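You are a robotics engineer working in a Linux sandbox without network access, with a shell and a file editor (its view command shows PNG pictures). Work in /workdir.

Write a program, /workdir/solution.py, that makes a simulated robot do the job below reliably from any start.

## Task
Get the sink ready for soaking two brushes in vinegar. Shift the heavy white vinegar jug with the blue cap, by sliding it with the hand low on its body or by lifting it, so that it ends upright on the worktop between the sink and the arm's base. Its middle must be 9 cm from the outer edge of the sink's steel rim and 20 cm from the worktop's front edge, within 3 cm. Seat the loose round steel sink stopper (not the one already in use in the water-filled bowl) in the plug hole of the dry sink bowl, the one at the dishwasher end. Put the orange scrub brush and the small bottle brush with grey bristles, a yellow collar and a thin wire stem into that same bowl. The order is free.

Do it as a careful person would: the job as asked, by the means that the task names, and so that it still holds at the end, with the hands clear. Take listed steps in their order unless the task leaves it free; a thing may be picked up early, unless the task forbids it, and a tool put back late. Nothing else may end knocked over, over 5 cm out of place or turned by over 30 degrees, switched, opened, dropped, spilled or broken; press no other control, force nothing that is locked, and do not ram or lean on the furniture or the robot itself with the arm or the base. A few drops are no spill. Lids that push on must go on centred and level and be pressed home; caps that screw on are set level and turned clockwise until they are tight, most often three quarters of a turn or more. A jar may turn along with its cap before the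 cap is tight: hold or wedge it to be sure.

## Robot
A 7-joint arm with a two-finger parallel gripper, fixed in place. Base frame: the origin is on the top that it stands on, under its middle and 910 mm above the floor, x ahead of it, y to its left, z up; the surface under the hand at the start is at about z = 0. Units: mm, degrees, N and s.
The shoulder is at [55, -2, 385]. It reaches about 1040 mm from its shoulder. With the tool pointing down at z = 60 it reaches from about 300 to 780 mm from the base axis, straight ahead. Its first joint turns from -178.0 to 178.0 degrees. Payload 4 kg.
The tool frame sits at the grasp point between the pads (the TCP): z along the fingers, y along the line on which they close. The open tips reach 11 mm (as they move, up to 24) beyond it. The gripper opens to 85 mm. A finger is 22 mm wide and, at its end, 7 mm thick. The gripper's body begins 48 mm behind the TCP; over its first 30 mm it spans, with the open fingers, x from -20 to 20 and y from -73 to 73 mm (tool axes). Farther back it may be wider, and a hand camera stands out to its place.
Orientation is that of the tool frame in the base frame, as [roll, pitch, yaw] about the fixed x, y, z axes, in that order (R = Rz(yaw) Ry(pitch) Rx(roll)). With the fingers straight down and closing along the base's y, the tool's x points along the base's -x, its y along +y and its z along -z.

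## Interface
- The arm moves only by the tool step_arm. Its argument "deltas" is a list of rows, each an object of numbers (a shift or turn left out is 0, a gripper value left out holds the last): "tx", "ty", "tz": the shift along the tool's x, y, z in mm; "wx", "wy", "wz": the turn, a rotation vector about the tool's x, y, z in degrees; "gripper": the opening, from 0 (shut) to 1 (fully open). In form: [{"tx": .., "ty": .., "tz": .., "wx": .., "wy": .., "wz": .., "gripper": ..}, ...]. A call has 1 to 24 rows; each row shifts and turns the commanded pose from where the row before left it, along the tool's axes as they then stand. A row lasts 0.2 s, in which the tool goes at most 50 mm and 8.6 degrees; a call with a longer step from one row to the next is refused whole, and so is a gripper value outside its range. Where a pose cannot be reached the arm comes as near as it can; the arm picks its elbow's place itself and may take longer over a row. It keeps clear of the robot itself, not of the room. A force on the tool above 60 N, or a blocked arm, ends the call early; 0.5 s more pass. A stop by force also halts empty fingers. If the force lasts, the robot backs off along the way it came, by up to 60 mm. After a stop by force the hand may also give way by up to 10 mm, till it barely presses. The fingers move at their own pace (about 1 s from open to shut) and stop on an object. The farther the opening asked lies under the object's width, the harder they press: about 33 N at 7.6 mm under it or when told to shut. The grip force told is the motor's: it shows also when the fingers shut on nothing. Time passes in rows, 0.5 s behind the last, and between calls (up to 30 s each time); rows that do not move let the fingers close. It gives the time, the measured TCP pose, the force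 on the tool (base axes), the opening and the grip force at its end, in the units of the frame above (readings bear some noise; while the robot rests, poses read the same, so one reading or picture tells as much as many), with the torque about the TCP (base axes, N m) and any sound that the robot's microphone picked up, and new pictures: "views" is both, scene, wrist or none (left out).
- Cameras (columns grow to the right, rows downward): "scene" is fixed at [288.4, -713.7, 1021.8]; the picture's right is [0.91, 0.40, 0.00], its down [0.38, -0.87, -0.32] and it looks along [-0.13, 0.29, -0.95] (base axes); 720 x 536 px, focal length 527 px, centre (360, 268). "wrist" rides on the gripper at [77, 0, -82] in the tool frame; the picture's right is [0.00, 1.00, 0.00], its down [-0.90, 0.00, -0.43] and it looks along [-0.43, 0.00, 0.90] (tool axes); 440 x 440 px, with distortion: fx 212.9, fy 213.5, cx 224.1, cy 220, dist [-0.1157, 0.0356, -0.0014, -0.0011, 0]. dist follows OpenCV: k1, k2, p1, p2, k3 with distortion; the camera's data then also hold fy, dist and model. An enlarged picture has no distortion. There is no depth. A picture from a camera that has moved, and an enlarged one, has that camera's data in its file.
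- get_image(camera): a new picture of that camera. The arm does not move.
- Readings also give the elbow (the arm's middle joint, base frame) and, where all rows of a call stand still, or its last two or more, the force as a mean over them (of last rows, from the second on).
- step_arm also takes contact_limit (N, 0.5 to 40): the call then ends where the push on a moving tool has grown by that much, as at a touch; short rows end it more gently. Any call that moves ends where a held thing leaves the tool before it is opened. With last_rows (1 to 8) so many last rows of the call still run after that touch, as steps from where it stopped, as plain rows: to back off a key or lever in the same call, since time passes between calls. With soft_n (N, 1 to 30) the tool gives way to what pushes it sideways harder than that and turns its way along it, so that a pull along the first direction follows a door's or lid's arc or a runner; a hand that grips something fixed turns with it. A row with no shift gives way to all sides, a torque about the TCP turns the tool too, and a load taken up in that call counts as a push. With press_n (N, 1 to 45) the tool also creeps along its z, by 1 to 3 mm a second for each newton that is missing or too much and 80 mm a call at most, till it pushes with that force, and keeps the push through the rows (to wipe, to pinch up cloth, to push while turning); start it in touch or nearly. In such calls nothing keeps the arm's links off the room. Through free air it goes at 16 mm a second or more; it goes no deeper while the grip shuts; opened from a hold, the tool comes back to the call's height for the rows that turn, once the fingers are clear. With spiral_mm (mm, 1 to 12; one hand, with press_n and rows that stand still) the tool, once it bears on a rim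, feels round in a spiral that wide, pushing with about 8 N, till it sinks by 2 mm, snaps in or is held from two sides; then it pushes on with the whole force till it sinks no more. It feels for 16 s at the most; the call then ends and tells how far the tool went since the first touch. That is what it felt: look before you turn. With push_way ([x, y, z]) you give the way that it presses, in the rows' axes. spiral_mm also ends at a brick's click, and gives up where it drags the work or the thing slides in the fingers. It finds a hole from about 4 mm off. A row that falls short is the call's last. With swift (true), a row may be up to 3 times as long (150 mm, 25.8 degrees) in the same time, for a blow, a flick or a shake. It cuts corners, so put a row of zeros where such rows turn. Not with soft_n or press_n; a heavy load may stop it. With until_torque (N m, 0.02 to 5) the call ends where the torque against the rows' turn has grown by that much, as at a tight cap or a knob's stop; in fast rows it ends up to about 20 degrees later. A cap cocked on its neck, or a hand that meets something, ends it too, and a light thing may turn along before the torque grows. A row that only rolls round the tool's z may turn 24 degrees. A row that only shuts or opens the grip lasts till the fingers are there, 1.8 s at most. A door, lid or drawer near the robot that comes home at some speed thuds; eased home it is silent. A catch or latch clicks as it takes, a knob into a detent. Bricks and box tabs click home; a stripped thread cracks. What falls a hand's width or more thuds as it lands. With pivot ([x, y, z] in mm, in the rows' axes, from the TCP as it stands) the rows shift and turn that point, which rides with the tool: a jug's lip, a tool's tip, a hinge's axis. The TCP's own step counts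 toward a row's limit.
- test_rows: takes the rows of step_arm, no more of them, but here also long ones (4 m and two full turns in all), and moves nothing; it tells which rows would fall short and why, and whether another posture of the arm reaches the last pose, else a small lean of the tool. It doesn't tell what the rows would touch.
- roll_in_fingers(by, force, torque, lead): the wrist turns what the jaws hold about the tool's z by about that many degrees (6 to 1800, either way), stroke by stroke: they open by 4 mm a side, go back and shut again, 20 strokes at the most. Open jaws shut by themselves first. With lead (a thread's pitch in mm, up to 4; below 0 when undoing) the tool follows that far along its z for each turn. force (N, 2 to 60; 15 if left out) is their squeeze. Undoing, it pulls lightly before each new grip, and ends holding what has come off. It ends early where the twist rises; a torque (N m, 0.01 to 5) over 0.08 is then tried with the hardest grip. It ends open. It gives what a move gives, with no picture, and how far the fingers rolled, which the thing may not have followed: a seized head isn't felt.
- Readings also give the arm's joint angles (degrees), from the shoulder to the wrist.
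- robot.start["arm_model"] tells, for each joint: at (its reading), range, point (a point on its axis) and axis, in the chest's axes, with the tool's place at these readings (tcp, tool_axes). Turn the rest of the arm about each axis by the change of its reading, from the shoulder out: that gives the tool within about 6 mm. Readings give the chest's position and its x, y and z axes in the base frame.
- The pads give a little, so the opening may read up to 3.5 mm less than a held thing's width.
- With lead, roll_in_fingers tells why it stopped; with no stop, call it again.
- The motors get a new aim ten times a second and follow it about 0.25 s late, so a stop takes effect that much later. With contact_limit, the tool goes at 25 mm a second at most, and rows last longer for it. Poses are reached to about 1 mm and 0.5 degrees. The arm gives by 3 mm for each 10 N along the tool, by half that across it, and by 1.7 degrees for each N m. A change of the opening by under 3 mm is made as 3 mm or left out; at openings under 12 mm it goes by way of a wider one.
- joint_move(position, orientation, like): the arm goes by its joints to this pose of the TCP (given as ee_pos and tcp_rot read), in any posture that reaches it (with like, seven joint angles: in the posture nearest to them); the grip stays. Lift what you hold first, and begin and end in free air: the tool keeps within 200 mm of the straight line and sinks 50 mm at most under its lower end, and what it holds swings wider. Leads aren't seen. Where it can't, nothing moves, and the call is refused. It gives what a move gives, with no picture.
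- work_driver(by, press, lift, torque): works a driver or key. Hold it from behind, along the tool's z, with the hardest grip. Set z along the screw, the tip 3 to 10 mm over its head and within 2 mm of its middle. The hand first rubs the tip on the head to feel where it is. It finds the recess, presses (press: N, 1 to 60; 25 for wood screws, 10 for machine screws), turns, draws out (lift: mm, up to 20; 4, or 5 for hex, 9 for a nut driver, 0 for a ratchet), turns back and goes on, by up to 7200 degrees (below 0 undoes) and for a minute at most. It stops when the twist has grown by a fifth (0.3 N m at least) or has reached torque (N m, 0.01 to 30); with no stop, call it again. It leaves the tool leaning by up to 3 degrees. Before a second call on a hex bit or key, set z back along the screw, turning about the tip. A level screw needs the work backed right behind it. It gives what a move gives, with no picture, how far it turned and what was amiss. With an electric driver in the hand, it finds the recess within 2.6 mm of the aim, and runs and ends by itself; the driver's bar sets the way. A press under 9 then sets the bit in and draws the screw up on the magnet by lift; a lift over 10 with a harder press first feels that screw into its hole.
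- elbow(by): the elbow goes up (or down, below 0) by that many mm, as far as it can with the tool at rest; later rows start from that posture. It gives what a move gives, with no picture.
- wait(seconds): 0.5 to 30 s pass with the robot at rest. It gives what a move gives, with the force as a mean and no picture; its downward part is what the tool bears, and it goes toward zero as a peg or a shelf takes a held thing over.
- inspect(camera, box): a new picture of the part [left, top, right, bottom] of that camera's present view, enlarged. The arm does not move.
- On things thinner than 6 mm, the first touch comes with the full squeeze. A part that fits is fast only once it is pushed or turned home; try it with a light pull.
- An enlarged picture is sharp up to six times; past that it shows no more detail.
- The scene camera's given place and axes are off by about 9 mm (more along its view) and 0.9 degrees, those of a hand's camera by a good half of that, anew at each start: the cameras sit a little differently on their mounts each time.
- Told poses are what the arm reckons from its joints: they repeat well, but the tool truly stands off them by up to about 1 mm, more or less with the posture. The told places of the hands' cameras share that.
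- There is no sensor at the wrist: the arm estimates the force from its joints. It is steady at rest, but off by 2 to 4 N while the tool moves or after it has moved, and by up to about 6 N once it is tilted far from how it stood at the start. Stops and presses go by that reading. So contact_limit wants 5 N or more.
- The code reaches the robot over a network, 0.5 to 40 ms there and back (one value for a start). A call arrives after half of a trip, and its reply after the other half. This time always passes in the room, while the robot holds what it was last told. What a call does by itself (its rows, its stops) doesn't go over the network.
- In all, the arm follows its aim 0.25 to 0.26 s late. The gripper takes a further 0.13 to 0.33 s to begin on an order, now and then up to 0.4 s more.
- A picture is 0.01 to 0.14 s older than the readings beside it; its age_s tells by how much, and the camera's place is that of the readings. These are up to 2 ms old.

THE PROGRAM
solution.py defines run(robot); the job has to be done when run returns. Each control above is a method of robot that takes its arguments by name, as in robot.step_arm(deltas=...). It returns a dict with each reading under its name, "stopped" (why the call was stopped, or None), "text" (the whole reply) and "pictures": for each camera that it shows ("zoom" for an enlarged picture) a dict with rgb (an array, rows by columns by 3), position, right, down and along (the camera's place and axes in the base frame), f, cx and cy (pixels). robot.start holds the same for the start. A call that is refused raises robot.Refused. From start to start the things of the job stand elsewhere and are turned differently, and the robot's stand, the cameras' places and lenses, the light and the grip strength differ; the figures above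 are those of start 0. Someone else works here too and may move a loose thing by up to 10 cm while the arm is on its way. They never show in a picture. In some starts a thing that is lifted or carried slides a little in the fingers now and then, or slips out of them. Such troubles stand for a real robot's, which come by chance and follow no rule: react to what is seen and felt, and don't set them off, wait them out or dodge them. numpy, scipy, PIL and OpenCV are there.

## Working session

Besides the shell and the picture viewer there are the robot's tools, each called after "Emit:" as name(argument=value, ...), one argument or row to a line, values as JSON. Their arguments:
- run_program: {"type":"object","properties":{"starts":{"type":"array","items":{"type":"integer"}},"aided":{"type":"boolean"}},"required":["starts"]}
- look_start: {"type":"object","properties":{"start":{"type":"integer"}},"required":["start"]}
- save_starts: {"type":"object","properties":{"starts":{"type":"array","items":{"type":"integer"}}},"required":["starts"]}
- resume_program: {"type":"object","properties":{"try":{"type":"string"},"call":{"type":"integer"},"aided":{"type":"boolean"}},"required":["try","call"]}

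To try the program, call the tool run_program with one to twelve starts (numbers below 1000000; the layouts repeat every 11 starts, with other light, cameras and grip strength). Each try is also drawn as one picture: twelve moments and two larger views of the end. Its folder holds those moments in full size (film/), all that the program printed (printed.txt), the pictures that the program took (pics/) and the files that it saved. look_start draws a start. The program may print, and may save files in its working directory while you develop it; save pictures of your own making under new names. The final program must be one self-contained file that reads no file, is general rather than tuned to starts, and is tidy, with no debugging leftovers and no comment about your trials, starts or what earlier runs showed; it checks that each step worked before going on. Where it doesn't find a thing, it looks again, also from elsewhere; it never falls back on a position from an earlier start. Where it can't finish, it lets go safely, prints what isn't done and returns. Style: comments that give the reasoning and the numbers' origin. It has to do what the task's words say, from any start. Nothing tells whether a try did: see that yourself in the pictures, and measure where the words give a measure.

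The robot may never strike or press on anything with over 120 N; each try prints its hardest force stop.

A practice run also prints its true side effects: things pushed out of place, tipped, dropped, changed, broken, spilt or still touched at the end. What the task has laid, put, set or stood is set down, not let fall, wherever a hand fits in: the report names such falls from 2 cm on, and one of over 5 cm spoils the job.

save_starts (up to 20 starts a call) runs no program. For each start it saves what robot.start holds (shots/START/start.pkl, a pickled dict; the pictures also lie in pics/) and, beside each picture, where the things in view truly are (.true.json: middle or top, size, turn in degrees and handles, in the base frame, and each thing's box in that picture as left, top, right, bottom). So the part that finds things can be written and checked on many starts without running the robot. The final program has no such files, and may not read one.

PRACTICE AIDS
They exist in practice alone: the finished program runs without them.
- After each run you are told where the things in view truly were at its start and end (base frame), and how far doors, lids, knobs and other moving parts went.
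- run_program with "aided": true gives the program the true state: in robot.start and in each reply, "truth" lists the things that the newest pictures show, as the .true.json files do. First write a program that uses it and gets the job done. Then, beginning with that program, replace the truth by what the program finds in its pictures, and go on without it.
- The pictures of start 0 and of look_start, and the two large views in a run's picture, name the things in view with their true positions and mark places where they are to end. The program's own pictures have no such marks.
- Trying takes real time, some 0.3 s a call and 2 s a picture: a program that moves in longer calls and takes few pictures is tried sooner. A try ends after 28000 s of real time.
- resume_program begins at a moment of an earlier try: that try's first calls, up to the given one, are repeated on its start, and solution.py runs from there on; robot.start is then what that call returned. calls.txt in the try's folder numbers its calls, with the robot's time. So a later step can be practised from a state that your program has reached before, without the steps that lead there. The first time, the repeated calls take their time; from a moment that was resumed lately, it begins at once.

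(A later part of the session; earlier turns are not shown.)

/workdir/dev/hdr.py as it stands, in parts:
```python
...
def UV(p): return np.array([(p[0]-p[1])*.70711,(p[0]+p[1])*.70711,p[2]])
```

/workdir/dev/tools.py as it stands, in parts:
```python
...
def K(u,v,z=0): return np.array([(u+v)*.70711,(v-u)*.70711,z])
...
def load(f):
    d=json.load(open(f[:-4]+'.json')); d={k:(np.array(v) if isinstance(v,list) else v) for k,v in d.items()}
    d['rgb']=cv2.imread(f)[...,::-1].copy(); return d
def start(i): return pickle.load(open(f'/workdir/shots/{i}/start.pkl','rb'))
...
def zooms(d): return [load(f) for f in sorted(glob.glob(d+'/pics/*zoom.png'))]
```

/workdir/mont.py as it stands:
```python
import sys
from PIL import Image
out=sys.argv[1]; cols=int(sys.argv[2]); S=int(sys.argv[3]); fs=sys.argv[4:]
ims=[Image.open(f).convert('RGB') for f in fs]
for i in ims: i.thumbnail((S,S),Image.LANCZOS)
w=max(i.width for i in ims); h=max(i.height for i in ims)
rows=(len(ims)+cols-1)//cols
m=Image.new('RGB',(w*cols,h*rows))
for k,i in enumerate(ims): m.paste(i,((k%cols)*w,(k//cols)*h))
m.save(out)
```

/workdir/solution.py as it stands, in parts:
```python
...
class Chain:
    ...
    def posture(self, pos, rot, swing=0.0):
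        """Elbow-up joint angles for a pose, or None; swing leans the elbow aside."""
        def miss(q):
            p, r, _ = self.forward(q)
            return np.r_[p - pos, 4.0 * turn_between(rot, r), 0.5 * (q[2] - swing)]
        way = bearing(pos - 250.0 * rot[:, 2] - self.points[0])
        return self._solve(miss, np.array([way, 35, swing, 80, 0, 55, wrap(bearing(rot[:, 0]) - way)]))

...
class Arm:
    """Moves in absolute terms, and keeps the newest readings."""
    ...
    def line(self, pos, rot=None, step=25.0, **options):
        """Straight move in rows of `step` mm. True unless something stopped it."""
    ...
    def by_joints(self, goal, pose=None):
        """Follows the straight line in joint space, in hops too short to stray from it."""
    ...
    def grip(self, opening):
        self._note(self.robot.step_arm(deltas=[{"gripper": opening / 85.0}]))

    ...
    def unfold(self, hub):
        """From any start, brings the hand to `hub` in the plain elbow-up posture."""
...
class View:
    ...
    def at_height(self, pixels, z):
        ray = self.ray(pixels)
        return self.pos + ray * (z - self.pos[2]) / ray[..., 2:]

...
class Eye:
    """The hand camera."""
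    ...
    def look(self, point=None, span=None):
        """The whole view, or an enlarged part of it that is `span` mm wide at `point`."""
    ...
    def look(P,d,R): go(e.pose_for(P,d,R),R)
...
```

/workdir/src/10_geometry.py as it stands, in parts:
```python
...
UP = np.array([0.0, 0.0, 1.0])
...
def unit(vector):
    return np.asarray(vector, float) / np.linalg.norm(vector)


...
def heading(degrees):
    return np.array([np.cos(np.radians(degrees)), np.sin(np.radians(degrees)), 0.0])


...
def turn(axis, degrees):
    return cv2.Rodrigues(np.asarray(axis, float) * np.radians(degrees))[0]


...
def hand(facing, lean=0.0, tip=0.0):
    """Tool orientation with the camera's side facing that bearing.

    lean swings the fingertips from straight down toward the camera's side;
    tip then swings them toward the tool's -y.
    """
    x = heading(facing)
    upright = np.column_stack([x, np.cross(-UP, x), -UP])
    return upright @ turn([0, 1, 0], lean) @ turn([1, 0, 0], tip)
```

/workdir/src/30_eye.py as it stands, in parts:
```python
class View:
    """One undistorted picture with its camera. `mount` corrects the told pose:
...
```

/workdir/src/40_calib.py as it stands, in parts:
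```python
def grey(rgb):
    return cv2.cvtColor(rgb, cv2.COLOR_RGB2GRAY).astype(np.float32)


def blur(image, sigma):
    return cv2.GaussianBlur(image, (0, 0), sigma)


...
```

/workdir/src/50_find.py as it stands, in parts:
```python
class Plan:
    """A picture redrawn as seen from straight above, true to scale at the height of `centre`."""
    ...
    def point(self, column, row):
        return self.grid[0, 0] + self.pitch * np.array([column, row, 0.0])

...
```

```bash
cd /workdir; cat src/50_find.py; cat dev/tools.py dev/hdr.py dev/e5.py
```

```text
class Plan:
    """A picture redrawn as seen from straight above, true to scale at the height of `centre`."""

    def __init__(self, view, centre, half):
        self.pitch = float(np.clip(np.linalg.norm(centre - view.pos) / view.f, 0.4, 2.0))
        self.grid = level_grid(centre, half, self.pitch)
        self.valid = view.sees(self.grid)
        self.rgb = view.sample(self.grid)

    def point(self, column, row):
        return self.grid[0, 0] + self.pitch * np.array([column, row, 0.0])

    def colours(self):
        """Smoothed red, green and blue; the offset keeps their ratios calm in the dark."""
        return np.moveaxis(blur(self.rgb.astype(np.float32), 0.8) + 8.0, -1, 0)

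    def blobs(self, mask, least):
        """The world points of each patch of the mask that covers `least` square mm."""
        count, labels, stats, _ = cv2.connectedComponentsWithStats((mask & self.valid).astype(np.uint8))
        return [self.grid[labels == k] for k in range(1, count)
                if stats[k, cv2.CC_STAT_AREA] * self.pitch ** 2 >= least]


def long_axis(points):
    """Middle of a patch, its long direction, and each point's place along and across that."""
    middle = points.mean(axis=0)
    axis = np.r_[np.linalg.eigh(np.cov((points - middle)[:, :2].T))[1][:, 1], 0.0]
    return middle, axis, (points - middle) @ axis, (points - middle) @ np.cross(UP, axis)


def fan(view, image, centre, ways, along, across):
    """The image on a strip (along x across, mm) for each bearing out from `centre`."""
    return np.array([view.sample(centre + np.asarray(along)[:, None, None] * heading(way)
                                 + np.asarray(across)[None, :, None] * heading(way + 90), image)
                     for way in ways])


def find_rings(view, near, reach, bands):
    """Best centre for bands (inner, outer, sign) of round (+1) or spoke-like (-1) edges, and its score.

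    Only the edges' directions count, since steel is as bright or as dark as what it mirrors.
    A perfect pattern scores 1 and clutter about 0.
    """
    outer = max(band[1] for band in bands)
    plan = Plan(view, near, reach + outer)
    image = blur(np.log(grey(plan.rgb) + 20.0), 1.0)
    slope = cv2.Sobel(image, cv2.CV_32F, 1, 0) + 1j * cv2.Sobel(image, cv2.CV_32F, 0, 1)
    valid = ndimage.binary_erosion(plan.valid, iterations=4).astype(np.float32)
    edges = valid * slope ** 2 / (np.abs(slope) ** 2 + 0.1 ** 2)
    steps = np.arange(-int(outer / plan.pitch), int(outer / plan.pitch) + 1) * plan.pitch
    spoke = steps[None, :] + 1j * steps[:, None]
    scores = np.ones(valid.shape)
    for inner, outer, sign in bands:
        band = (np.abs(spoke) >= inner) & (np.abs(spoke) <= outer)
        wanted = sign * band * np.exp(2j * np.angle(spoke)) / band.sum()
        agreement = sum(cv2.filter2D(part(edges), -1, part(wanted), borderType=cv2.BORDER_CONSTANT)
                        for part in (np.real, np.imag))
        seen = cv2.filter2D(valid, -1, band / band.sum(), borderType=cv2.BORDER_CONSTANT)
        scores = np.minimum(scores, agreement / np.maximum(seen, 0.7))
    scores[np.abs(plan.grid - near).max(axis=-1) > reach] = -1.0
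    _, best, _, place = cv2.minMaxLoc(scores)
    return plan.point(*place), best


def centre_rings(view, centre, inner, outer):
    """Refines a centre: seen from the true one, round edges fall on the same radius all round."""
    image = blur(np.log(grey(view.rgb) + 20.0), 0.8)
    spokes = np.array([heading(way) for way in range(0, 360, 3)])[:, None, :]
    polar = spokes * np.arange(inner, outer, 0.25)[None, :, None]

    def sharpness(place):
        seen = view.sees(place + polar).all(axis=1)
        if seen.sum() < 30:
            return 0.0
        edges = np.abs(np.diff(view.sample((place + polar)[seen], image), axis=1))
        return np.var((edges / (edges.mean(axis=1, keepdims=True) + 0.003)).mean(axis=0))

    for pitch in (1.2, 0.4, 0.15):
        centre = max(level_grid(centre, 3 * pitch, pitch).reshape(-1, 3), key=sharpness)
    return centre


# Each finder is given a view, a place to search round (at the height to assume) and how far to
# search. It returns the point to grip or aim at and the thing's bearing, or None.

def see_flange(view, near, reach):
    """The plug hole's steel flange, 114 mm across, whether or not the stopper is in."""
    centre, score = find_rings(view, near, reach, [(44, 59, 1)])
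    return (centre_rings(view, centre, 53, 61), 0.0) if score > 0.35 else None


def see_open_hole(view, near, reach):
    """The spokes of the strainer within the flange tell the open hole from a stopped one."""
    centre, score = find_rings(view, near, reach, [(13, 24, -1), (34, 59, 1)])
    return (centre, 0.0) if score > 0.2 else None


def see_stopper(view, near, reach):
    """The stopper's rolled rim, 62 to 82 mm across, with no spokes inside it."""
    centre, score = find_rings(view, near, reach, [(28, 35, 1), (35, 42, 1)])
    if score < 0.4 or see_open_hole(view, centre, 12.0):
        return None
    return centre_rings(view, centre, 28, 43), 0.0


def see_scrub_brush(view, near, reach):
    """The thickest part of the orange handle, and the bearing from there to the head."""
    plan = Plan(view, near, reach + 150.0)
    red, green, blue = plan.colours()
    orange = (red > 1.6 * green) & (red > 2.2 * blue) & (red > 60)
    for points in sorted(plan.blobs(orange, 900.0), key=len, reverse=True):
        middle, axis, along, across = long_axis(points)
        # 167 mm long, or 110 where the bristles hide the head.
        if not (95 < np.ptp(along) < 200 and np.ptp(across) < 45):
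            continue
        if np.sum(along > along.max() - 55) > np.sum(along < along.min() + 55):
            axis, along = -axis, -along
        from_butt = along - along.min()
        grip = points[np.abs(from_butt - 37.0) < 5].mean(axis=0)
        if np.abs(grip - near).max() < reach:
            return grip, bearing(points[np.abs(from_butt - 75.0) < 5].mean(axis=0)
                                 - points[np.abs(from_butt - 20.0) < 5].mean(axis=0))
    return None


def see_bottle_brush(view, near, reach):
    """The yellow collar, and the bearing from there along the wire stem."""
    plan = Plan(view, near, reach + 15.0)
    red, green, blue = plan.colours()
    yellow = (green > 1.6 * blue) & (red > green) & (red < 1.55 * green) & (red > 50)
    yellow = cv2.morphologyEx(yellow.astype(np.uint8), cv2.MORPH_CLOSE, np.ones((5, 5), np.uint8)) > 0
    image = np.log(grey(view.rgb) + 20.0)
    best, found = 0.0, None
    for points in plan.blobs(yellow, 25.0):
        collar, axis, along, across = long_axis(points)
        if not (8 < np.ptp(along) < 24 and np.ptp(across) < 11):  # it measures 16 by 6 mm
            continue
        # The stem is a line that differs from both its sides, in line with the collar.
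        ways = bearing(axis) + np.r_[-20:20:0.5, 160:200:0.5]
        left, line, right = np.moveaxis(fan(view, image, collar, ways, np.arange(14, 70), [-2.5, 0, 2.5]), -1, 0)
        wire = np.median(np.minimum(np.abs(line - left), np.abs(line - right)), axis=1)
        # The bristles are the roughest thing in sight and lie at the collar's other end.
        ends = fan(view, image, collar, bearing(axis) + np.array([180, 0]), np.arange(15, 50), np.arange(-10, 11))
        rough = np.median(np.abs(np.diff(ends, axis=1)), axis=(1, 2))
        end = int(np.argmax(rough))
        half = slice(80 * end, 80 * end + 80)
        score = min(wire[half].max(), rough[end])
        if score > max(best, 0.04):
            best, found = score, (collar, wrap(ways[half][np.argmax(wire[half])]))
    return found


def see_jug(view, near, reach):
    """The top of the blue cap, and the bearing from there to the handle."""
    plan = Plan(view, near, reach + 40.0)
    red, green, blue = plan.colours()
    # The cap is a violet blue; sponges and tiles are greener.
    cap = (blue > 1.5 * green) & (blue > 1.5 * red) & (green < 1.6 * red)
    for points in sorted(plan.blobs(cap, 1000.0), key=len, reverse=True):
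        _, _, along, across = long_axis(points)
        filled = len(points) * plan.pitch ** 2 / (np.ptp(along) * np.ptp(across))
        if not (38 < np.ptp(across) < 56 and np.ptp(along) < 70 and filled > 0.68):  # 46 mm across
            continue
        # The cap's side shows toward the camera only, so its far edge is the top's.
        middle = points.mean(axis=0)
        away = unit(flat(middle - view.pos) + 1e-6)
        top = middle + away * (np.max((points - middle) @ away) - np.ptp(points @ np.cross(UP, away)) / 2)
        # The handle, 22 mm thick and 50 mm lower, is a white bar with darker worktop on both sides.
        ways = np.arange(0, 360, 4)
        strips = fan(view, view.rgb[..., 2].astype(np.float32), top - 50 * UP, ways,
                     np.arange(50, 66, 2), [-24, -20, -4, 0, 4, 20, 24]).mean(axis=1)
        bar = strips[:, 2:5].mean(axis=1) - np.maximum(strips[:, :2].mean(axis=1), strips[:, 5:].mean(axis=1))
        return top, wrap(float(ways[np.argmax(bar)]))
    return None


def crossing(sights):
    """The point nearest to all lines of sight, each given as (camera position, point on the line)."""
    normals = [np.eye(3) - np.outer(unit(point - camera), unit(point - camera)) for camera, point in sights]
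    return np.linalg.solve(sum(normals), sum(n @ camera for n, (camera, _) in zip(normals, sights)))


def edge_bearing(view, centre):
    """Bearing, to within a quarter turn, of the straight level edges that a kitchen is full of."""
    image = blur(np.log(grey(view.rgb) + 20.0), 0.8)

    def straightness(way):
        grid = level_grid(centre, 330.0, 2.0, way)
        top, seen = view.sample(grid, image), view.sees(grid)
        rows = np.diff(top, axis=0) * (seen[1:] & seen[:-1])
        columns = np.diff(top, axis=1) * (seen[:, 1:] & seen[:, :-1])
        return np.sum(rows.sum(axis=1) ** 2) + np.sum(columns.sum(axis=0) ** 2)

    rough = max(np.arange(0.0, 90.0, 1.5), key=straightness)
    return max(rough + np.arange(-1.5, 1.6, 0.25), key=straightness)


def worktop_end(views, start, way):
    """How far from `start` the bare worktop reaches on that bearing, or None.

    Its speckle looks the same in any two views; steel, and the floor far below, do not.
    """
    grid = level_grid(start, 260.0, 1.0, way)[200:321, 220:]
    tops = [ndimage.gaussian_filter1d(top, 0.8, axis=0) - ndimage.gaussian_filter1d(top, 4.0, axis=0)
            for top in (grey(view.sample(grid)) for view in views)]
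    seen = [ndimage.binary_erosion(view.sees(grid), iterations=8, border_value=1) for view in views]
    both, power = np.zeros((2, grid.shape[1]))
    for a, b in itertools.combinations(range(len(views)), 2):
        shared = seen[a] & seen[b]
        both += np.sum(shared * tops[a] * tops[b], axis=0)
        power += np.sum(shared * (tops[a] ** 2 + tops[b] ** 2) / 2, axis=0)
    alike = both / np.maximum(power, 1e-6)
    level = np.median(alike[:80])
    end = int(np.argmax(np.cumsum(alike - level / 2)))
    in_view = end + 12 < len(power) and power[end + 12] > 0
    return end - 40.0 if level > 0.4 and in_view else None


import sys,json,glob,pickle,time,numpy as np,cv2
np.set_printoptions(suppress=True,precision=1,linewidth=160)
for _f in sorted(glob.glob('/workdir/src/[0-9]*.py')): exec(compile(open(_f).read(),_f,'exec'))
def K(u,v,z=0): return np.array([(u+v)*.70711,(v-u)*.70711,z])
def UV(p): return np.array([(p[0]-p[1])*.70711,(p[0]+p[1])*.70711,p[2]])
def load(f):
    d=json.load(open(f[:-4]+'.json')); d={k:(np.array(v) if isinstance(v,list) else v) for k,v in d.items()}
    d['rgb']=cv2.imread(f)[...,::-1].copy(); return d
def start(i): return pickle.load(open(f'/workdir/shots/{i}/start.pkl','rb'))
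def save(f,rgb): cv2.imwrite('/workdir/pics/'+f,np.ascontiguousarray(rgb[...,::-1]) if rgb.ndim==3 else rgb)
def tile(ims,cols,size=None):
    ims=[np.dstack([i]*3) if i.ndim==2 else i for i in ims]
    if size: ims=[cv2.resize(i,None,fx=size/max(i.shape[:2]),fy=size/max(i.shape[:2]),interpolation=cv2.INTER_AREA) for i in ims]
    h=max(i.shape[0] for i in ims);w=max(i.shape[1] for i in ims)
    m=np.zeros((h*((len(ims)+cols-1)//cols),w*cols,3),np.uint8)
    for k,i in enumerate(ims): m[(k//cols)*h:(k//cols)*h+i.shape[0],(k%cols)*w:(k%cols)*w+i.shape[1]]=np.clip(i,0,255)
    return m
def zooms(d): return [load(f) for f in sorted(glob.glob(d+'/pics/*zoom.png'))]
np.set_printoptions(suppress=True,precision=1,linewidth=200)
def K(u,v,z=0): return np.array([(u+v)*.70711,(v-u)*.70711,z])
def UV(p): return np.array([(p[0]-p[1])*.70711,(p[0]+p[1])*.70711,p[2]])
def run(robot):
    a=Arm(robot); e=Eye(a)
    aim=View(robot.start['pictures']['scene']); aim=aim.at_height(aim.centre,0.)
    hub=420*unit(aim)+450*UP
    a.unfold(hub)
    def go(p,R):
        q=a.chain.posture(p,R); ok=a.by_joints(q,(p,R))
        if not ok or np.abs(a.joints-q).max()>10: print(ok,q,a.joints,a.stopped)
    def look(P,d,R): go(e.pose_for(P,d,R),R)
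    go(hub,hand(bearing(hub),25)); e.look()
    G=K(480,-90)
    for d,R in [(480,hand(-60,10)),(490,hand(-130,5)),(500,hand(10,5)),(480,hand(-60,-8)),(600,hand(-60,12))]:
        look(G,d,R); e.look(G,380)
    look(K(470,-330),470,hand(-70,10)); e.look(K(470,-330),420); e.look(K(430,-370),240)
    look(K(430,-370),260,hand(-80,0)); e.look(K(430,-370),240)
    look(K(430,-370),260,hand(-135,20)); e.look(K(430,-370),240)
    look(K(470,-330),470,hand(-70,10))
    look(K(754,-165,-160),640,hand(-55,15)); e.look(K(754,-165,-160),520); e.look(K(754,-165,-160),180)
    look(K(320,-110,317),200,hand(-60,0)); e.look()
```

View /workdir/start0/pics/000_scene.png

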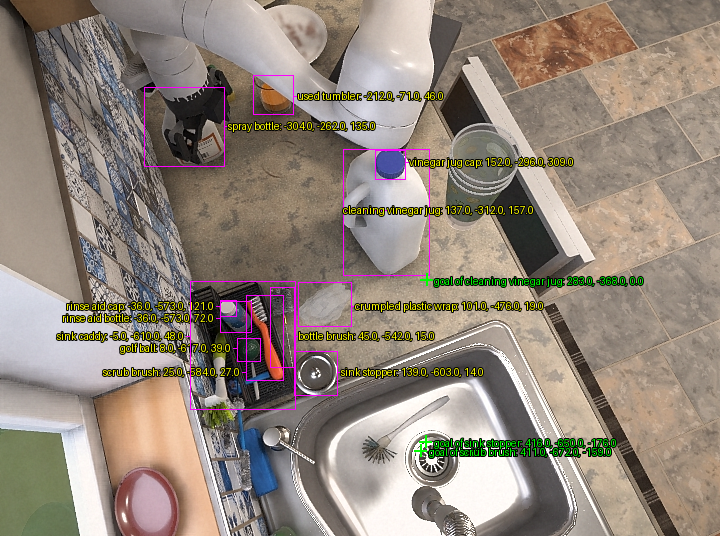

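```bash
cd /workdir; cat dev/t7.py; cat dev/t5.py; cat dev/t4.py; cat shots/0/pics/000_scene.true.json | python3 -c "
import json,sys
d=json.load(sys.stdin)
print(type(d), len(d))
for t in (d if isinstance(d,list) else d.get('things',d)): print(json.dumps(t)[:260])
"; python3 mont.py pics/m1.png 3 520 runs/012_start0/pics/*zoom.png 2>&1 | tail -1; ls runs/012_start0/pics | head -30
```

```text
from tools import *
M=pickle.load(open('mounts.pkl','rb'))
for d,m in M.items():
    i=int(d.split('start')[1]); T={t['name']:t for c in('scene','wrist') for t in json.load(open(f'/workdir/shots/{i}/pics/000_{c}.true.json'))['things']}
    P=zooms(d); V=[View(p,m) for p in P]; raw=View(P[0]); t=time.time()
    H=np.array([416,-650,-159.]); st=np.array(T['sink stopper']['centre']); cap=np.array(T['vinegar jug cap']['centre'])+[0,0,8]
    c=K(650,-150,-160)
    print(i,'hole',find_rings(raw,c,350,[(13,24,-1),(34,59,1)])[0]-H,round(find_rings(raw,c,350,[(13,24,-1),(34,59,1)])[1],2),'yaw',edge_bearing(raw,K(650,-130)),'flange',[(see_flange(V[k],H+[5,5,0],20)[0]-H)[:2] for k in (10,11)],round(find_rings(V[11],H,20,[(44,59,1)])[1],2))
    print('  ends',worktop_end(V[1:6],K(470,-50),-45),worktop_end(V[1:6],K(470,-20),45))
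    r=find_rings(V[6],K(470,-330,14),200,[(28,35,1),(35,42,1)]); print('  stopper',r[0]-st,round(r[1],2),see_stopper(V[6],K(470,-330,14),200)[0]-st, 'hole as stopper',find_rings(V[10],H+[0,0,14],200,[(28,35,1),(35,42,1)])[1])
    for f,z in((see_scrub_brush,29),(see_bottle_brush,13)):
        S=[f(V[k],K(450,-350,z),150) for k in (6,7,8,9)]
        print('  ',f.__name__,[s and (UV(s[0])[:2].round(1).tolist(),round(float(s[1]),1)) for s in S], UV(crossing([(V[k].pos,S[k-6][0]) for k in (8,9)])) if S[2] and S[3] else None,[f(V[k],K(480,-90,z),120) for k in (1,5)])
    s=see_jug(V[12],K(320,-110,317),200); print('  jug',s and (s[0]-cap,wrap(s[1]-T['cleaning vinegar jug']['yaw'])),round(time.time()-t,1))
from tools import *
M={}
for d in ['/workdir/runs/011_start6']+sorted(glob.glob('/workdir/runs/012_*')):
    V=[View(p) for p in zooms(d)]
    t=time.time(); m=fit_mount(V[1:6],K(480,-90)); t=time.time()-t
    ms=speckle_matches(V[1:6],K(480,-90),8)
    g=np.concatenate([a.at_height(p[:,0],0.)-b.at_height(p[:,1],0.) for a,b,p in ms])
    m2=fit_mount([V[k] for k in (1,2,3,5)],K(480,-90))
    print(d[-8:],np.array2string(m,precision=2),len(g),np.median(abs(g[:,:2])).round(2),round(t,2),np.array2string(m2-m,precision=2))
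    M[d]=m
    for v in V: v.remount(m)
    if d.endswith('t4') or d.endswith('t9'):
        save(d[-2:]+'.png',tile([V[11].sample(level_grid(np.array([416,-650,-159.]),70,.35,-45)),V[8].sample(level_grid(K(430,-380,27),110,.55,-45)),V[9].sample(level_grid(K(430,-380,27),110,.55,-45)),V[6].sample(level_grid(K(510,-240,14),70,.35,-45))],4))
pickle.dump(M,open('mounts.pkl','wb'))
from tools import *
class Fake:
    class Refused(Exception): pass
    def __init__(s,i): s.start=start(i); s.c=Chain(s.start); s.q=np.array(s.start['joint angles']); s.log=[]; s.n=0
    def joint_move(s,position,orientation,like):
        q=np.array(like); s.n+=1
        for t in np.linspace(0,1,6):
            p,R,P=s.c.forward(s.q+(q-s.q)*t); s.log.append(np.r_[UV(p),UV(P[3]),UV(P[5])])
        s.q=q; return dict(s.start,**{'ee_pos':position,'tcp_rot':orientation,'joint angles':like})
for i in (0,7,25,2,58,5,23,1):
    r=Fake(i); a=Arm(r); p=r.start['pictures']['scene']; aim=p['position']-p['along']*p['position'][2]/p['along'][2]
    t=time.time(); a.unfold(420*unit(flat(aim))+450*UP); L=np.array(r.log)
    print(i,r.n,round(time.time()-t,2),'min',L.min(0),'max',L.max(0))
    if i==0: print(L[::3])
<class 'dict'> 2
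{"name": "cleaning vinegar jug", "centre": [137.0, -312.0, 157.0], "size": [139.0, 152.0, 314.0], "yaw": -123.0, "tilt": 0, "foot_top_z": [0.0, 314.0], "handles": [[107.0, -359.0, 220.0]], "box": [343, 149, 429, 275]}
{"name": "sink-side worktop", "top": [293.0, -364.0, 0.0], "size": [140.0, 280.0], "yaw": 135.0}
{"name": "sink stopper", "centre": [139.0, -603.0, 14.0], "size": [82.0, 82.0, 28.0], "yaw": 135.0, "tilt": 0, "foot_top_z": [0.0, 28.0], "handles": [[139.0, -603.0, 25.0]], "box": [294, 351, 337, 395]}
{"name": "right plug hole", "top": [416.0, -650.0, -176.0], "size": [24.0, 24.0], "yaw": 135.0}
{"name": "bottle brush", "centre": [45.0, -542.0, 15.0], "size": [174.0, 35.0, 35.0], "yaw": 126.0, "tilt": 0, "foot_top_z": [-2.0, 33.0], "box": [270, 287, 294, 367]}
{"name": "right sink bowl", "top": [411.0, -672.0, -159.0], "size": [260.0, 300.0], "yaw": 135.0}
{"name": "scrub brush", "centre": [25.0, -584.0, 27.0], "size": [167.0, 27.0, 18.0], "yaw": 135.0, "tilt": 5, "foot_top_z": [16.0, 38.0], "box": [246, 295, 283, 380]}
{"name": "spray bottle trigger", "centre": [-278.0, -236.0, 225.0], "handles": [[-273.0, -231.0, 220.0]], "moves": "turns", "axis": [-0.71, 0.71, 0.0], "pivot": [-281.0, -239.0, 248.0], "now": -0.0, "shut_open": [0.0, 20.0]}
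{"name": "spray bottle", "centre": [-304.0, -262.0, 135.0], "size": [111.0, 58.0, 270.0], "yaw": -135.0, "tilt": 0, "foot_top_z": [0.0, 270.0], "box": [144, 87, 224, 166]}
{"name": "rinse aid cap", "centre": [-36.0, -573.0, 121.0], "size": [25.0, 24.0, 18.0], "yaw": 135.0, "tilt": 0, "foot_top_z": [112.0, 130.0], "box": [220, 300, 236, 316]}
{"name": "vinegar jug cap", "centre": [152.0, -296.0, 309.0], "size": [46.0, 45.0, 17.0], "yaw": -123.0, "tilt": 0, "foot_top_z": [300.0, 317.0], "box": [375, 150, 405, 179]}
{"name": "rinse aid bottle", "centre": [-36.0, -573.0, 72.0], "size": [41.0, 41.0, 107.0], "yaw": 135.0, "tilt": 0, "foot_top_z": [18.0, 125.0], "box": [220, 301, 251, 332]}
{"name": "used tumbler", "centre": [-212.0, -71.0, 46.0], "size": [80.0, 78.0, 92.0], "yaw": 135.0, "tilt": 0, "foot_top_z": [0.0, 92.0], "box": [253, 75, 293, 114]}
{"name": "crumpled plastic wrap", "centre": [101.0, -476.0, 19.0], "corners": [[63.0, -513.0, 5.0], [96.0, -522.0, 18.0], [140.0, -441.0, 24.0], [107.0, -424.0, 19.0]], "top_z": 43.0, "box": [298, 282, 351, 326]}
{"name": "golf ball", "centre": [8.0, -617.0, 39.0], "size": [43.0, 43.0, 43.0], "yaw": 135.0, "tilt": 0, "foot_top_z": [18.0, 61.0], "box": [237, 338, 260, 361]}
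{"name": "sink caddy", "centre": [-5.0, -610.0, 48.0], "size": [225.0, 117.0, 88.0], "yaw": 135.0, "tilt": 0, "foot_top_z": [4.0, 92.0], "box": [190, 281, 295, 409]}
000_scene.json
000_scene.png
000_wrist.json
000_wrist.png
025_zoom.json
025_zoom.png
027_zoom.json
027_zoom.png
030_zoom.json
030_zoom.png
034_zoom.json
034_zoom.png
036_zoom.json
036_zoom.png
040_zoom.json
040_zoom.png
042_zoom.json
042_zoom.png
043_zoom.json
043_zoom.png
046_zoom.json
046_zoom.png
050_zoom.json
050_zoom.png
055_zoom.json
055_zoom.png
056_zoom.json
056_zoom.png
060_zoom.json
060_zoom.png
```

View /workdir/pics/m1.png

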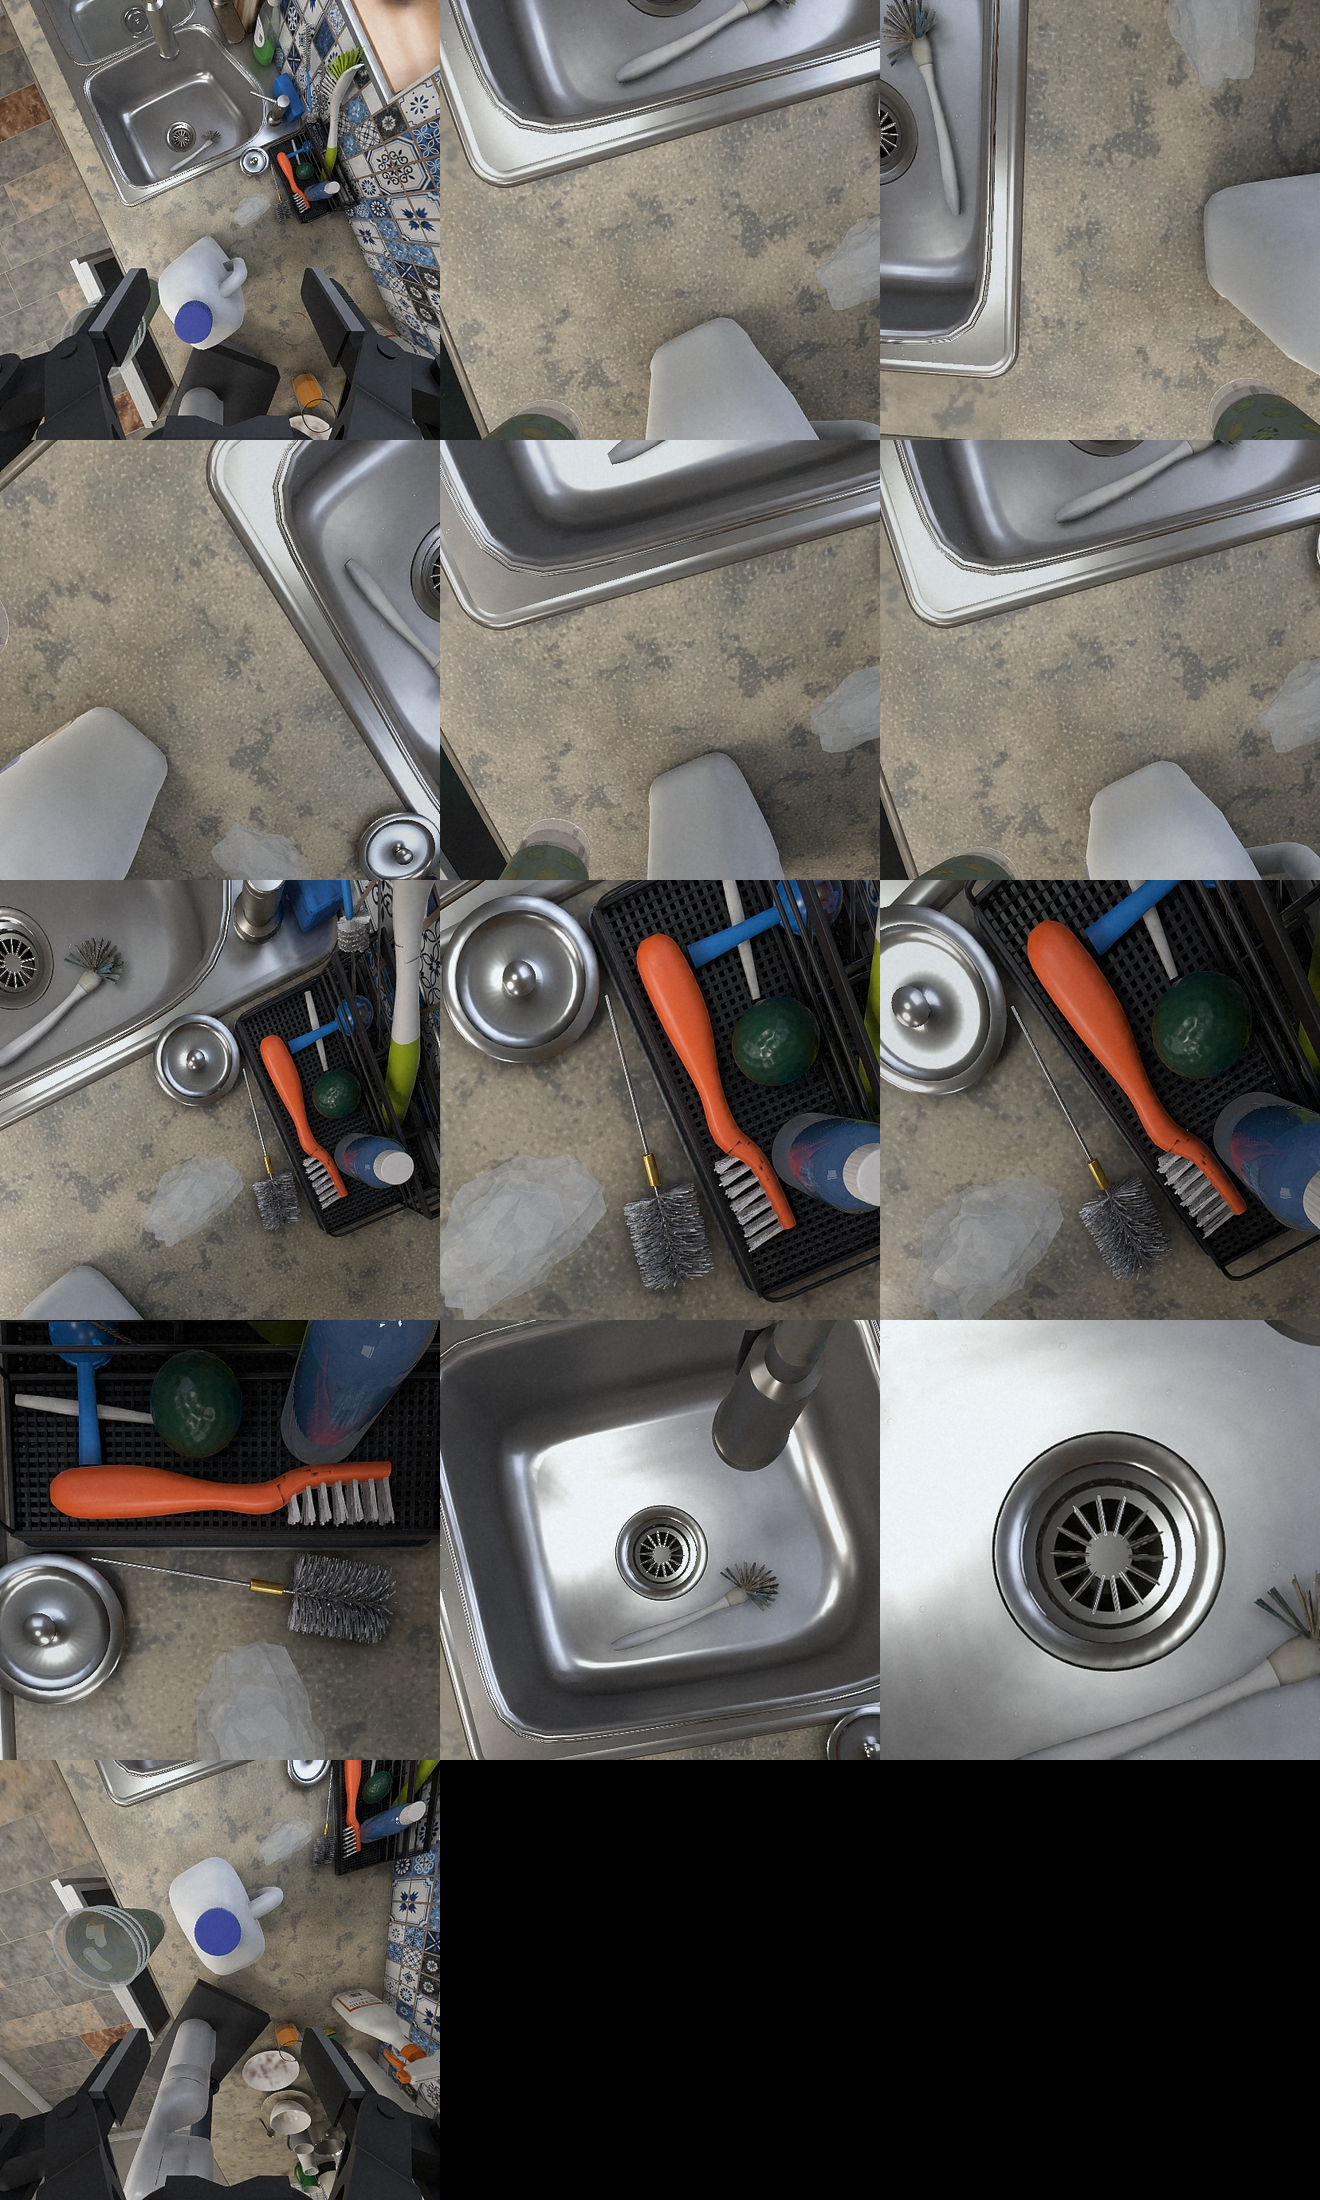

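```bash
cd /workdir; python3 - <<'EOF'
import re
s=open('src/50_find.py').read()
a=s.index('def find_rings'); b=s.index('# Each finder is given')
new='''def edge_slopes(plan):
    """Each point's change of brightness as a complex number, 0 outside the picture."""
    image = blur(np.log(grey(plan.rgb) + 20.0), 1.0)
    slope = cv2.Sobel(image, cv2.CV_32F, 1, 0) + 1j * cv2.Sobel(image, cv2.CV_32F, 0, 1)
    return slope * ndimage.binary_erosion(plan.valid, iterations=4)


def find_rings(view, near, reach, bands, least):
    """Centres, best first, of bands (inner, outer, sign) of round (+1) or spoke-like (-1) edges.

    Only the edges' directions count, since steel is as bright or as dark as what it mirrors.
    A perfect pattern scores 1 and clutter about 0; centres that score under `least` are left out.
    """
    outer = max(band[1] for band in bands)
    plan = Plan(view, near, reach + outer)
    slope = edge_slopes(plan)
    edges = slope ** 2 / (np.abs(slope) ** 2 + 0.1 ** 2)
    steps = np.arange(-int(outer / plan.pitch), int(outer / plan.pitch) + 1) * plan.pitch
    spoke = steps[None, :] + 1j * steps[:, None]
    scores = np.ones(slope.shape)
    for inner, outer, sign in bands:
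        band = (np.abs(spoke) >= inner) & (np.abs(spoke) <= outer)
        wanted = sign * band * np.exp(2j * np.angle(spoke)) / band.sum()
        agreement = sum(cv2.filter2D(part(edges), -1, part(wanted), borderType=cv2.BORDER_CONSTANT)
                        for part in (np.real, np.imag))
        seen = cv2.filter2D(plan.valid.astype(np.float32), -1, band / band.sum(), borderType=cv2.BORDER_CONSTANT)
        scores = np.minimum(scores, agreement / np.maximum(seen, 0.7))
    scores[np.abs(plan.grid - near).max(axis=-1) > reach] = -1.0
    while scores.max() > least:
        centre = plan.point(*cv2.minMaxLoc(scores)[3])
        scores[np.linalg.norm(plan.grid - centre, axis=-1) < outer] = -1.0
        yield centre


def centre_rings(view, centre, inner, outer):
    """Refines a centre: the normals of round edges all pass through the true one."""
    plan = Plan(view, centre, outer + 15.0)
    slope = edge_slopes(plan).ravel()
    points, strength = plan.grid.reshape(-1, 3)[:, :2], np.abs(slope)
    tangents = np.column_stack([-slope.imag, slope.real]) / (strength[:, None] + 1e-6)
    for tolerance in np.geomspace(10.0, 2.0, 12):
        radius = np.linalg.norm(points - centre[:2], axis=1)
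        miss = np.sum(tangents * (points - centre[:2]), axis=1)
        weight = (radius > inner) * (radius < outer) * np.minimum(strength, 1.0) / (1 + (miss / tolerance) ** 2) ** 2
        weighted = tangents.T * weight
        centre = centre + np.r_[np.linalg.lstsq(weighted @ tangents, weighted @ miss, rcond=None)[0], 0.0]
    return centre


'''
s=s[:a]+new+s[b:]
a=s.index('def see_flange'); b=s.index('def see_scrub_brush')
new='''OPEN_HOLE = [(13, 24, -1), (34, 59, 1)]  # the strainer's spokes within the flange, 114 mm across


def see_flange(view, near, reach):
    """The plug hole's steel flange, whether or not the stopper is in."""
    for centre in find_rings(view, near, reach, [(44, 59, 1)], 0.35):
        return centre_rings(view, centre, 51, 61), 0.0
    return None


def see_open_hole(view, near, reach):
    """The strainer's spokes tell the open hole from the stopped one of the other bowl."""
    for centre in find_rings(view, near, reach, OPEN_HOLE, 0.25):
        return see_flange(view, centre, 15.0)
    return None


def see_stopper(view, near, reach):
    """The stopper's rolled rim, 62 to 82 mm across, with no spokes inside it."""
    for centre in find_rings(view, near, reach, [(28, 35, 1), (35, 42, 1)], 0.4):
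        if next(find_rings(view, centre, 15.0, OPEN_HOLE[:1], 0.15), None) is None:
            return centre_rings(view, centre, 30, 44), 0.0
    return None


'''
s=s[:a]+new+s[b:]
open('src/50_find.py','w').write(s)
EOF
cat > dev/t8.py <<'EOF'
from tools import *
M=pickle.load(open('mounts.pkl','rb'))
ims=[]
for d,m in M.items():
    i=int(d.split('start')[1]); T={t['name']:t for c in('scene','wrist') for t in json.load(open(f'/workdir/shots/{i}/pics/000_{c}.true.json'))['things']}
    P=zooms(d); V=[View(p,m) for p in P]; raw=View(P[0]); t=time.time()
    H=np.array([416,-650,-159.]); st=np.array(T['sink stopper']['centre'])
    c=K(650,-150,-160)
    C=list(itertools.islice(find_rings(raw,c,400,OPEN_HOLE,0.1),8))
    print(i,'cands',[int(np.linalg.norm(x-H)) for x in C],'flange',[(lambda s:s and (s[0]-H)[:2].round(1).tolist())(see_open_hole(V[k],H+[15,15,0],100)) for k in (10,11)], 'asstopper',[see_stopper(V[k],H+[0,0,z],100) for k in (10,11) for z in (0,14)])
    for z in (14,20):
        print('   stopper',z,[(lambda s:s and (s[0]-st)[:2].round(1).tolist())(see_stopper(V[k],K(470,-330,z),200)) for k in (3,6,7,8,9)],round(time.time()-t,1))
EOF
cd dev; python3 t8.py
```

```text
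6 cands [229, 417, 14, 352, 160, 351, 378, 269] flange [[-0.4, -0.5], [0.3, -0.4]] asstopper [None, None, None, None]
   stopper 14 [[-0.1, 0.7], [0.8, -1.2], None, None, None] 6.8
   stopper 20 [[1.5, 2.5], [-0.3, -1.3], None, None, None] 11.1
0 cands [457, 18, 374, 384, 162, 348, 272, 401] flange [[-1.4, -0.7], [-0.8, -0.3]] asstopper [None, None, None, None]
   stopper 14 [None, [0.7, -0.5], [-0.2, -0.5], [-0.5, -1.3], [-0.1, 0.6]] 7.6
   stopper 20 [[1.2, 2.1], [-0.0, 0.0], [-0.9, -0.1], [-3.0, -1.5], [-2.0, 2.2]] 13.2
2 cands [437, 235, 371, 22, 472, 384, 406, 272] flange [[-0.4, 0.1], [0.4, 0.6]] asstopper [None, None, None, None]
   stopper 14 [[1.5, 1.0], [-0.4, -0.3], None, None, None] 7.0
   stopper 20 [[3.1, 2.7], [-1.7, -0.9], None, None, None] 11.5
25 cands [467, 396, 287, 400, 466, 156, 398, 481] flange [[0.2, -0.5], [0.8, -0.1]] asstopper [None, None, None, None]
   stopper 14 [[-0.3, -0.8], [1.5, -1.5], [0.2, -1.6], [-0.8, -2.3], [-0.8, 0.2]] 6.8
   stopper 20 [[1.9, 1.9], [0.8, -1.0], [-0.2, -1.2], [-3.0, -2.5], None] 11.1
4 cands [7, 418, 287, 319, 480, 159, 392, 316] flange [[-0.7, 0.2], [0.2, 0.5]] asstopper [None, None, None, None]
   stopper 14 [[0.9, 0.7], [-0.2, 0.6], None, None, None] 6.7
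   stopper 20 [[2.6, 2.1], [-1.4, -0.1], None, None, None] 11.1
9 cands [23, 285, 420, 111, 327, 413, 498, 313] flange [[-1.2, -0.8], [-0.8, -0.4]] asstopper [None, None, None, None]
   stopper 14 [[1.3, 0.5], [0.4, -0.4], None, None, None] 6.3
   stopper 20 [[2.8, 2.4], [-0.8, -0.9], None, None, None] 10.7
```

```bash
cd /workdir; python3 - <<'EOF'
s=open('src/10_geometry.py').read()
s=s.replace('''    lean swings the fingertips from straight down toward the camera's side;
    tip then swings them toward the tool's -y.
''','''    tip swings the fingertips from straight down toward the tool's -y;
    lean then swings them toward the camera's side.
''').replace("return upright @ turn([0, 1, 0], lean) @ turn([1, 0, 0], tip)","return upright @ turn([1, 0, 0], tip) @ turn([0, 1, 0], lean)")
open('src/10_geometry.py','w').write(s)
EOF
cat > dev/e6.py <<'EOF'
def run(robot):
    a=Arm(robot); e=Eye(a)
    aim=View(robot.start['pictures']['scene']); aim=aim.at_height(aim.centre,0.)
    hub=420*unit(aim)+450*UP
    a.unfold(hub)
    def go(p,R):
        q=a.chain.posture(p,R); ok=a.by_joints(q,(p,R))
        if not ok or np.abs(a.joints-q).max()>10: print(ok,q,a.joints,a.stopped)
    def ext(w): return 24-13*(w/85)**2
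    def tips(w): return UV(a.pos+ext(w)*a.rot[:,2])
    go(K(480,-300,400),hand(-90)); go(K(480,-300,400),hand(134))
    P=K(478,-396,29)
    for lean,tip,w in [(10,0,36),(10,8,36),(15,12,36),(10,6,32),(12,10,34)]:
        R=hand(134,lean,tip); z=R[:,2]; a.grip(w)
        go(P-150*z,R); a.line(P-(ext(w)+25)*z,R,contact_limit=8)
        s1=a.stopped
        a.line(P-(ext(w)-14)*z,R,step=2.5,contact_limit=5)
        print(lean,tip,w,'z',UV(z*100),'tips',tips(w),'F',UV(a.force),s1,a.stopped)
        e.look(P,150)
        if w!=34: a.line(P-150*z,R)
    a.line(a.pos-1.5*z,R); a.grip(0); print('open',a.opening,tips(27),UV(a.force)); e.look(P,200)
    a.line(a.pos-100*z,R,contact_limit=10); print('lift',a.opening,a.stopped,UV(a.force)); robot.get_image(camera='wrist')
    go(K(520,-230,160),R); go(K(520,-230,160),hand(-45,12)); print(a.opening,a.stopped)
    R=hand(-45,12); z=R[:,2]; Q=K(715,-55,-159+5)-ext(27)*z
    go(K(660,-70,140),R); go(Q-150*z,R); robot.get_image(camera='wrist')
    a.line(Q-30*z,R,contact_limit=10); a.line(Q+8*z,R,step=2.5,contact_limit=6); print('lay',tips(27),UV(a.force),a.stopped,a.joints)
    robot.get_image(camera='wrist'); a.line(a.pos-1*z,R); a.grip(40); a.line(Q-250*z,R); robot.get_image(camera='wrist')
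    P=K(405.5,-350.5,13)+4*heading(-54)
    R=hand(-54,15,-12); z=R[:,2]; w=18; a.grip(w)
    go(K(520,-260,250),R); go(P-150*z,R); e.look(P,200); a.line(P-(ext(w)+20)*z,R,contact_limit=8); s1=a.stopped
    a.line(P-(ext(w)-16)*z,R,step=2.5,contact_limit=5); print('bottle',tips(w),UV(a.force),s1,a.stopped); e.look(P,150)
    a.line(a.pos-1.5*z,R); a.grip(0); print('open',a.opening,tips(6),UV(a.force)); e.look(P,200)
    a.line(a.pos-100*z,R,contact_limit=10); print('lift',a.opening,a.stopped,UV(a.force)); robot.get_image(camera='wrist')
    R=hand(-45,15); z=R[:,2]; Q=K(745,-100,-159+6)-ext(6)*z
    go(K(520,-230,160),R); go(K(670,-100,140),R); go(Q-150*z,R); robot.get_image(camera='wrist')
    a.line(Q-30*z,R,contact_limit=10); a.line(Q+8*z,R,step=2.5,contact_limit=6); print('lay',tips(6),UV(a.force),a.stopped,a.joints)
    robot.get_image(camera='wrist'); a.line(a.pos-1*z,R); a.grip(20); a.line(Q-280*z,R); e.look(K(754,-100,-150),330)
EOF
cat src/[0-9]*.py dev/hdr.py dev/e6.py > solution.py
```

```text
(no output)
```

Emit:
run_program(
  starts=[3],
)

```text
start 3: the program ran to its end; ended at 157 s after 79 calls; force stops 0; side effects: none; picture: runs/013_start3/film.png
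truly, at the start (base frame, mm): cleaning vinegar jug middle [169.0, -321.0, 157.0], turned 31.0 degrees; sink-side worktop top [293.0, -364.0, 0.0], turned 135.0 degrees; sink stopper middle [139.0, -603.0, 14.0], turned 135.0 degrees; right plug hole top [416.0, -650.0, -176.0], turned 135.0 degrees; bottle brush middle [45.0, -542.0, 15.0], turned 126.0 degrees; right sink bowl top [411.0, -672.0, -159.0], turned 135.0 degrees; scrub brush middle [25.0, -584.0, 27.0], turned 135.0 degrees; big plastic cup middle [280.0, -175.0, 142.0], turned 180.0 degrees; big plastic cup middle [280.0, -175.0, 122.0], turned 112.0 degrees; big plastic cup middle [280.0, -175.0, 103.0], turned 135.0 degrees; vinegar jug cap middle [149.0, -328.0, 309.0], turned 31.0 degrees
truly, at the end (base frame, mm): cleaning vinegar jug middle [169.0, -321.0, 157.0], turned 31.0 degrees; sink-side worktop top [293.0, -364.0, 0.0], turned 135.0 degrees; sink stopper middle [139.0, -603.0, 14.0], turned 135.0 degrees; right plug hole top [416.0, -650.0, -176.0], turned 135.0 degrees; bottle brush middle [41.0, -539.0, 15.0], turned 126.0 degrees; right sink bowl top [411.0, -672.0, -159.0], turned 135.0 degrees; scrub brush middle [498.0, -579.0, -150.0], turned -46.0 degrees; pull-down spray head middle [401.0, -726.0, 198.0], slid to -0.0 (shut 0.0, open 60.0); pot brush middle [346.0, -613.0, -140.0], turned -123.0 degrees; crumpled plastic wrap middle [101.0, -476.0, 19.0]; soap dispenser pump middle [134.0, -738.0, 62.0], slid to -0.0 (shut 0.0, open 14.0); vinegar jug cap middle [149.0, -328.0, 309.0], turned 31.0 degrees; spout brush middle [68.0, -732.0, 106.0], turned -48.0 degrees; big plastic cup middle [280.0, -175.0, 142.0], turned 180.0 degrees; big plastic cup middle [280.0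, -175.0, 122.0], turned 112.0 degrees; dish soap cap middle [223.0, -890.0, 156.0], turned 141.0 degrees
truly, parts that move: pull-down spray head slides from 0 (shut) to 60 (open) mm: -0 at the start, -0 to -0 on the way, -0 at the end; soap dispenser pump slides from 0 (shut) to 14 (open) mm: -0 at the start, -0 to -0 on the way, -0 at the end; tap lever turns from 0 (shut) to 40 (open) degrees: 0 at the start, 0 to 0 on the way, 0 at the end; tap heat collar turns from 0 (shut) to 60 (open) degrees: 0 at the start, 0 to 0 on the way, 0 at the end
10 0 36 z [-17.4   0.3 -98.5] tips [ 478.3 -396.2   25.5] F [-0.1 -0.5  0.4] None stopped in row 14: the force on the tool changed by as much as was asked; the commanded pose now lies on the row's line, as far along as the tool got
10 8 36 z [-17.6 -13.4 -97.5] tips [ 478.4 -396.9   26.5] F [-0.2 -0.1  0.7] None stopped in row 15: the force on the tool changed by as much as was asked; the commanded pose now lies on the row's line, as far along as the tool got
15 12 36 z [-26.2 -19.6 -94.5] tips [ 477.5 -396.4   28.6] F [-0.5 -0.5  0.8] None stopped in row 13: the force on the tool changed by as much as was asked; the commanded pose now lies on the row's line, as far along as the tool got
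10 6 32 z [-17.5 -10.  -97.9] tips [ 479.8 -394.9   37.5] F [0.6 0.4 1.5] None stopped in row 8: the force on the tool changed by as much as was asked; the commanded pose now lies on the row's line, as far along as the tool got
12 10 34 z [-21.1 -16.6 -96.3] tips [ 477.5 -396.4   27.3] F [ 1.7 -0.1  0.5] None stopped in row 14: the force on the tool changed by as much as was asked; the commanded pose now lies on the row's line, as far along as the tool got
open 22.0 [ 478.  -396.3   27.8] [ 2.1 -0.3 -0.8]
lift 22.0 None [ 0.8 -1.8 -1.6]
22.0 None
lay [ 714.9  -55.  -148.8] [-0.1 -1.8  2.1] stopped in row 13: the force on the tool changed by as much as was asked; the commanded pose now lies on the row's line, as far along as the tool got [-54.3  84.5   0.3  58.1  -5.6  25.4  13.9]
bottle [ 407.7 -348.1   28.1] [0.5 1.1 1.5] None stopped in row 5: the force on the tool changed by as much as was asked; the commanded pose now lies on the row's line, as far along as the tool got
open 0.0 [ 408.  -347.8   30.3] [1.8 0.1 2.6]
lift 0.0 stopped in row 1: the held thing left the tool; the commanded pose is now the measured one [-0.5  0.4 -0.1]
lay [ 747.8 -100.3 -158.8] [1.5 1.2 1.2] None [-58.1  88.8   0.2  48.5  -8.1  28.1  19.7]
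```

```bash
cd /workdir; ls runs/013_start3/pics/*.png | tail -n +3 | xargs python3 mont.py pics/m1.png 4 400; ls runs/013_start3/pics/*.png | wc -l
```

```text
19
```

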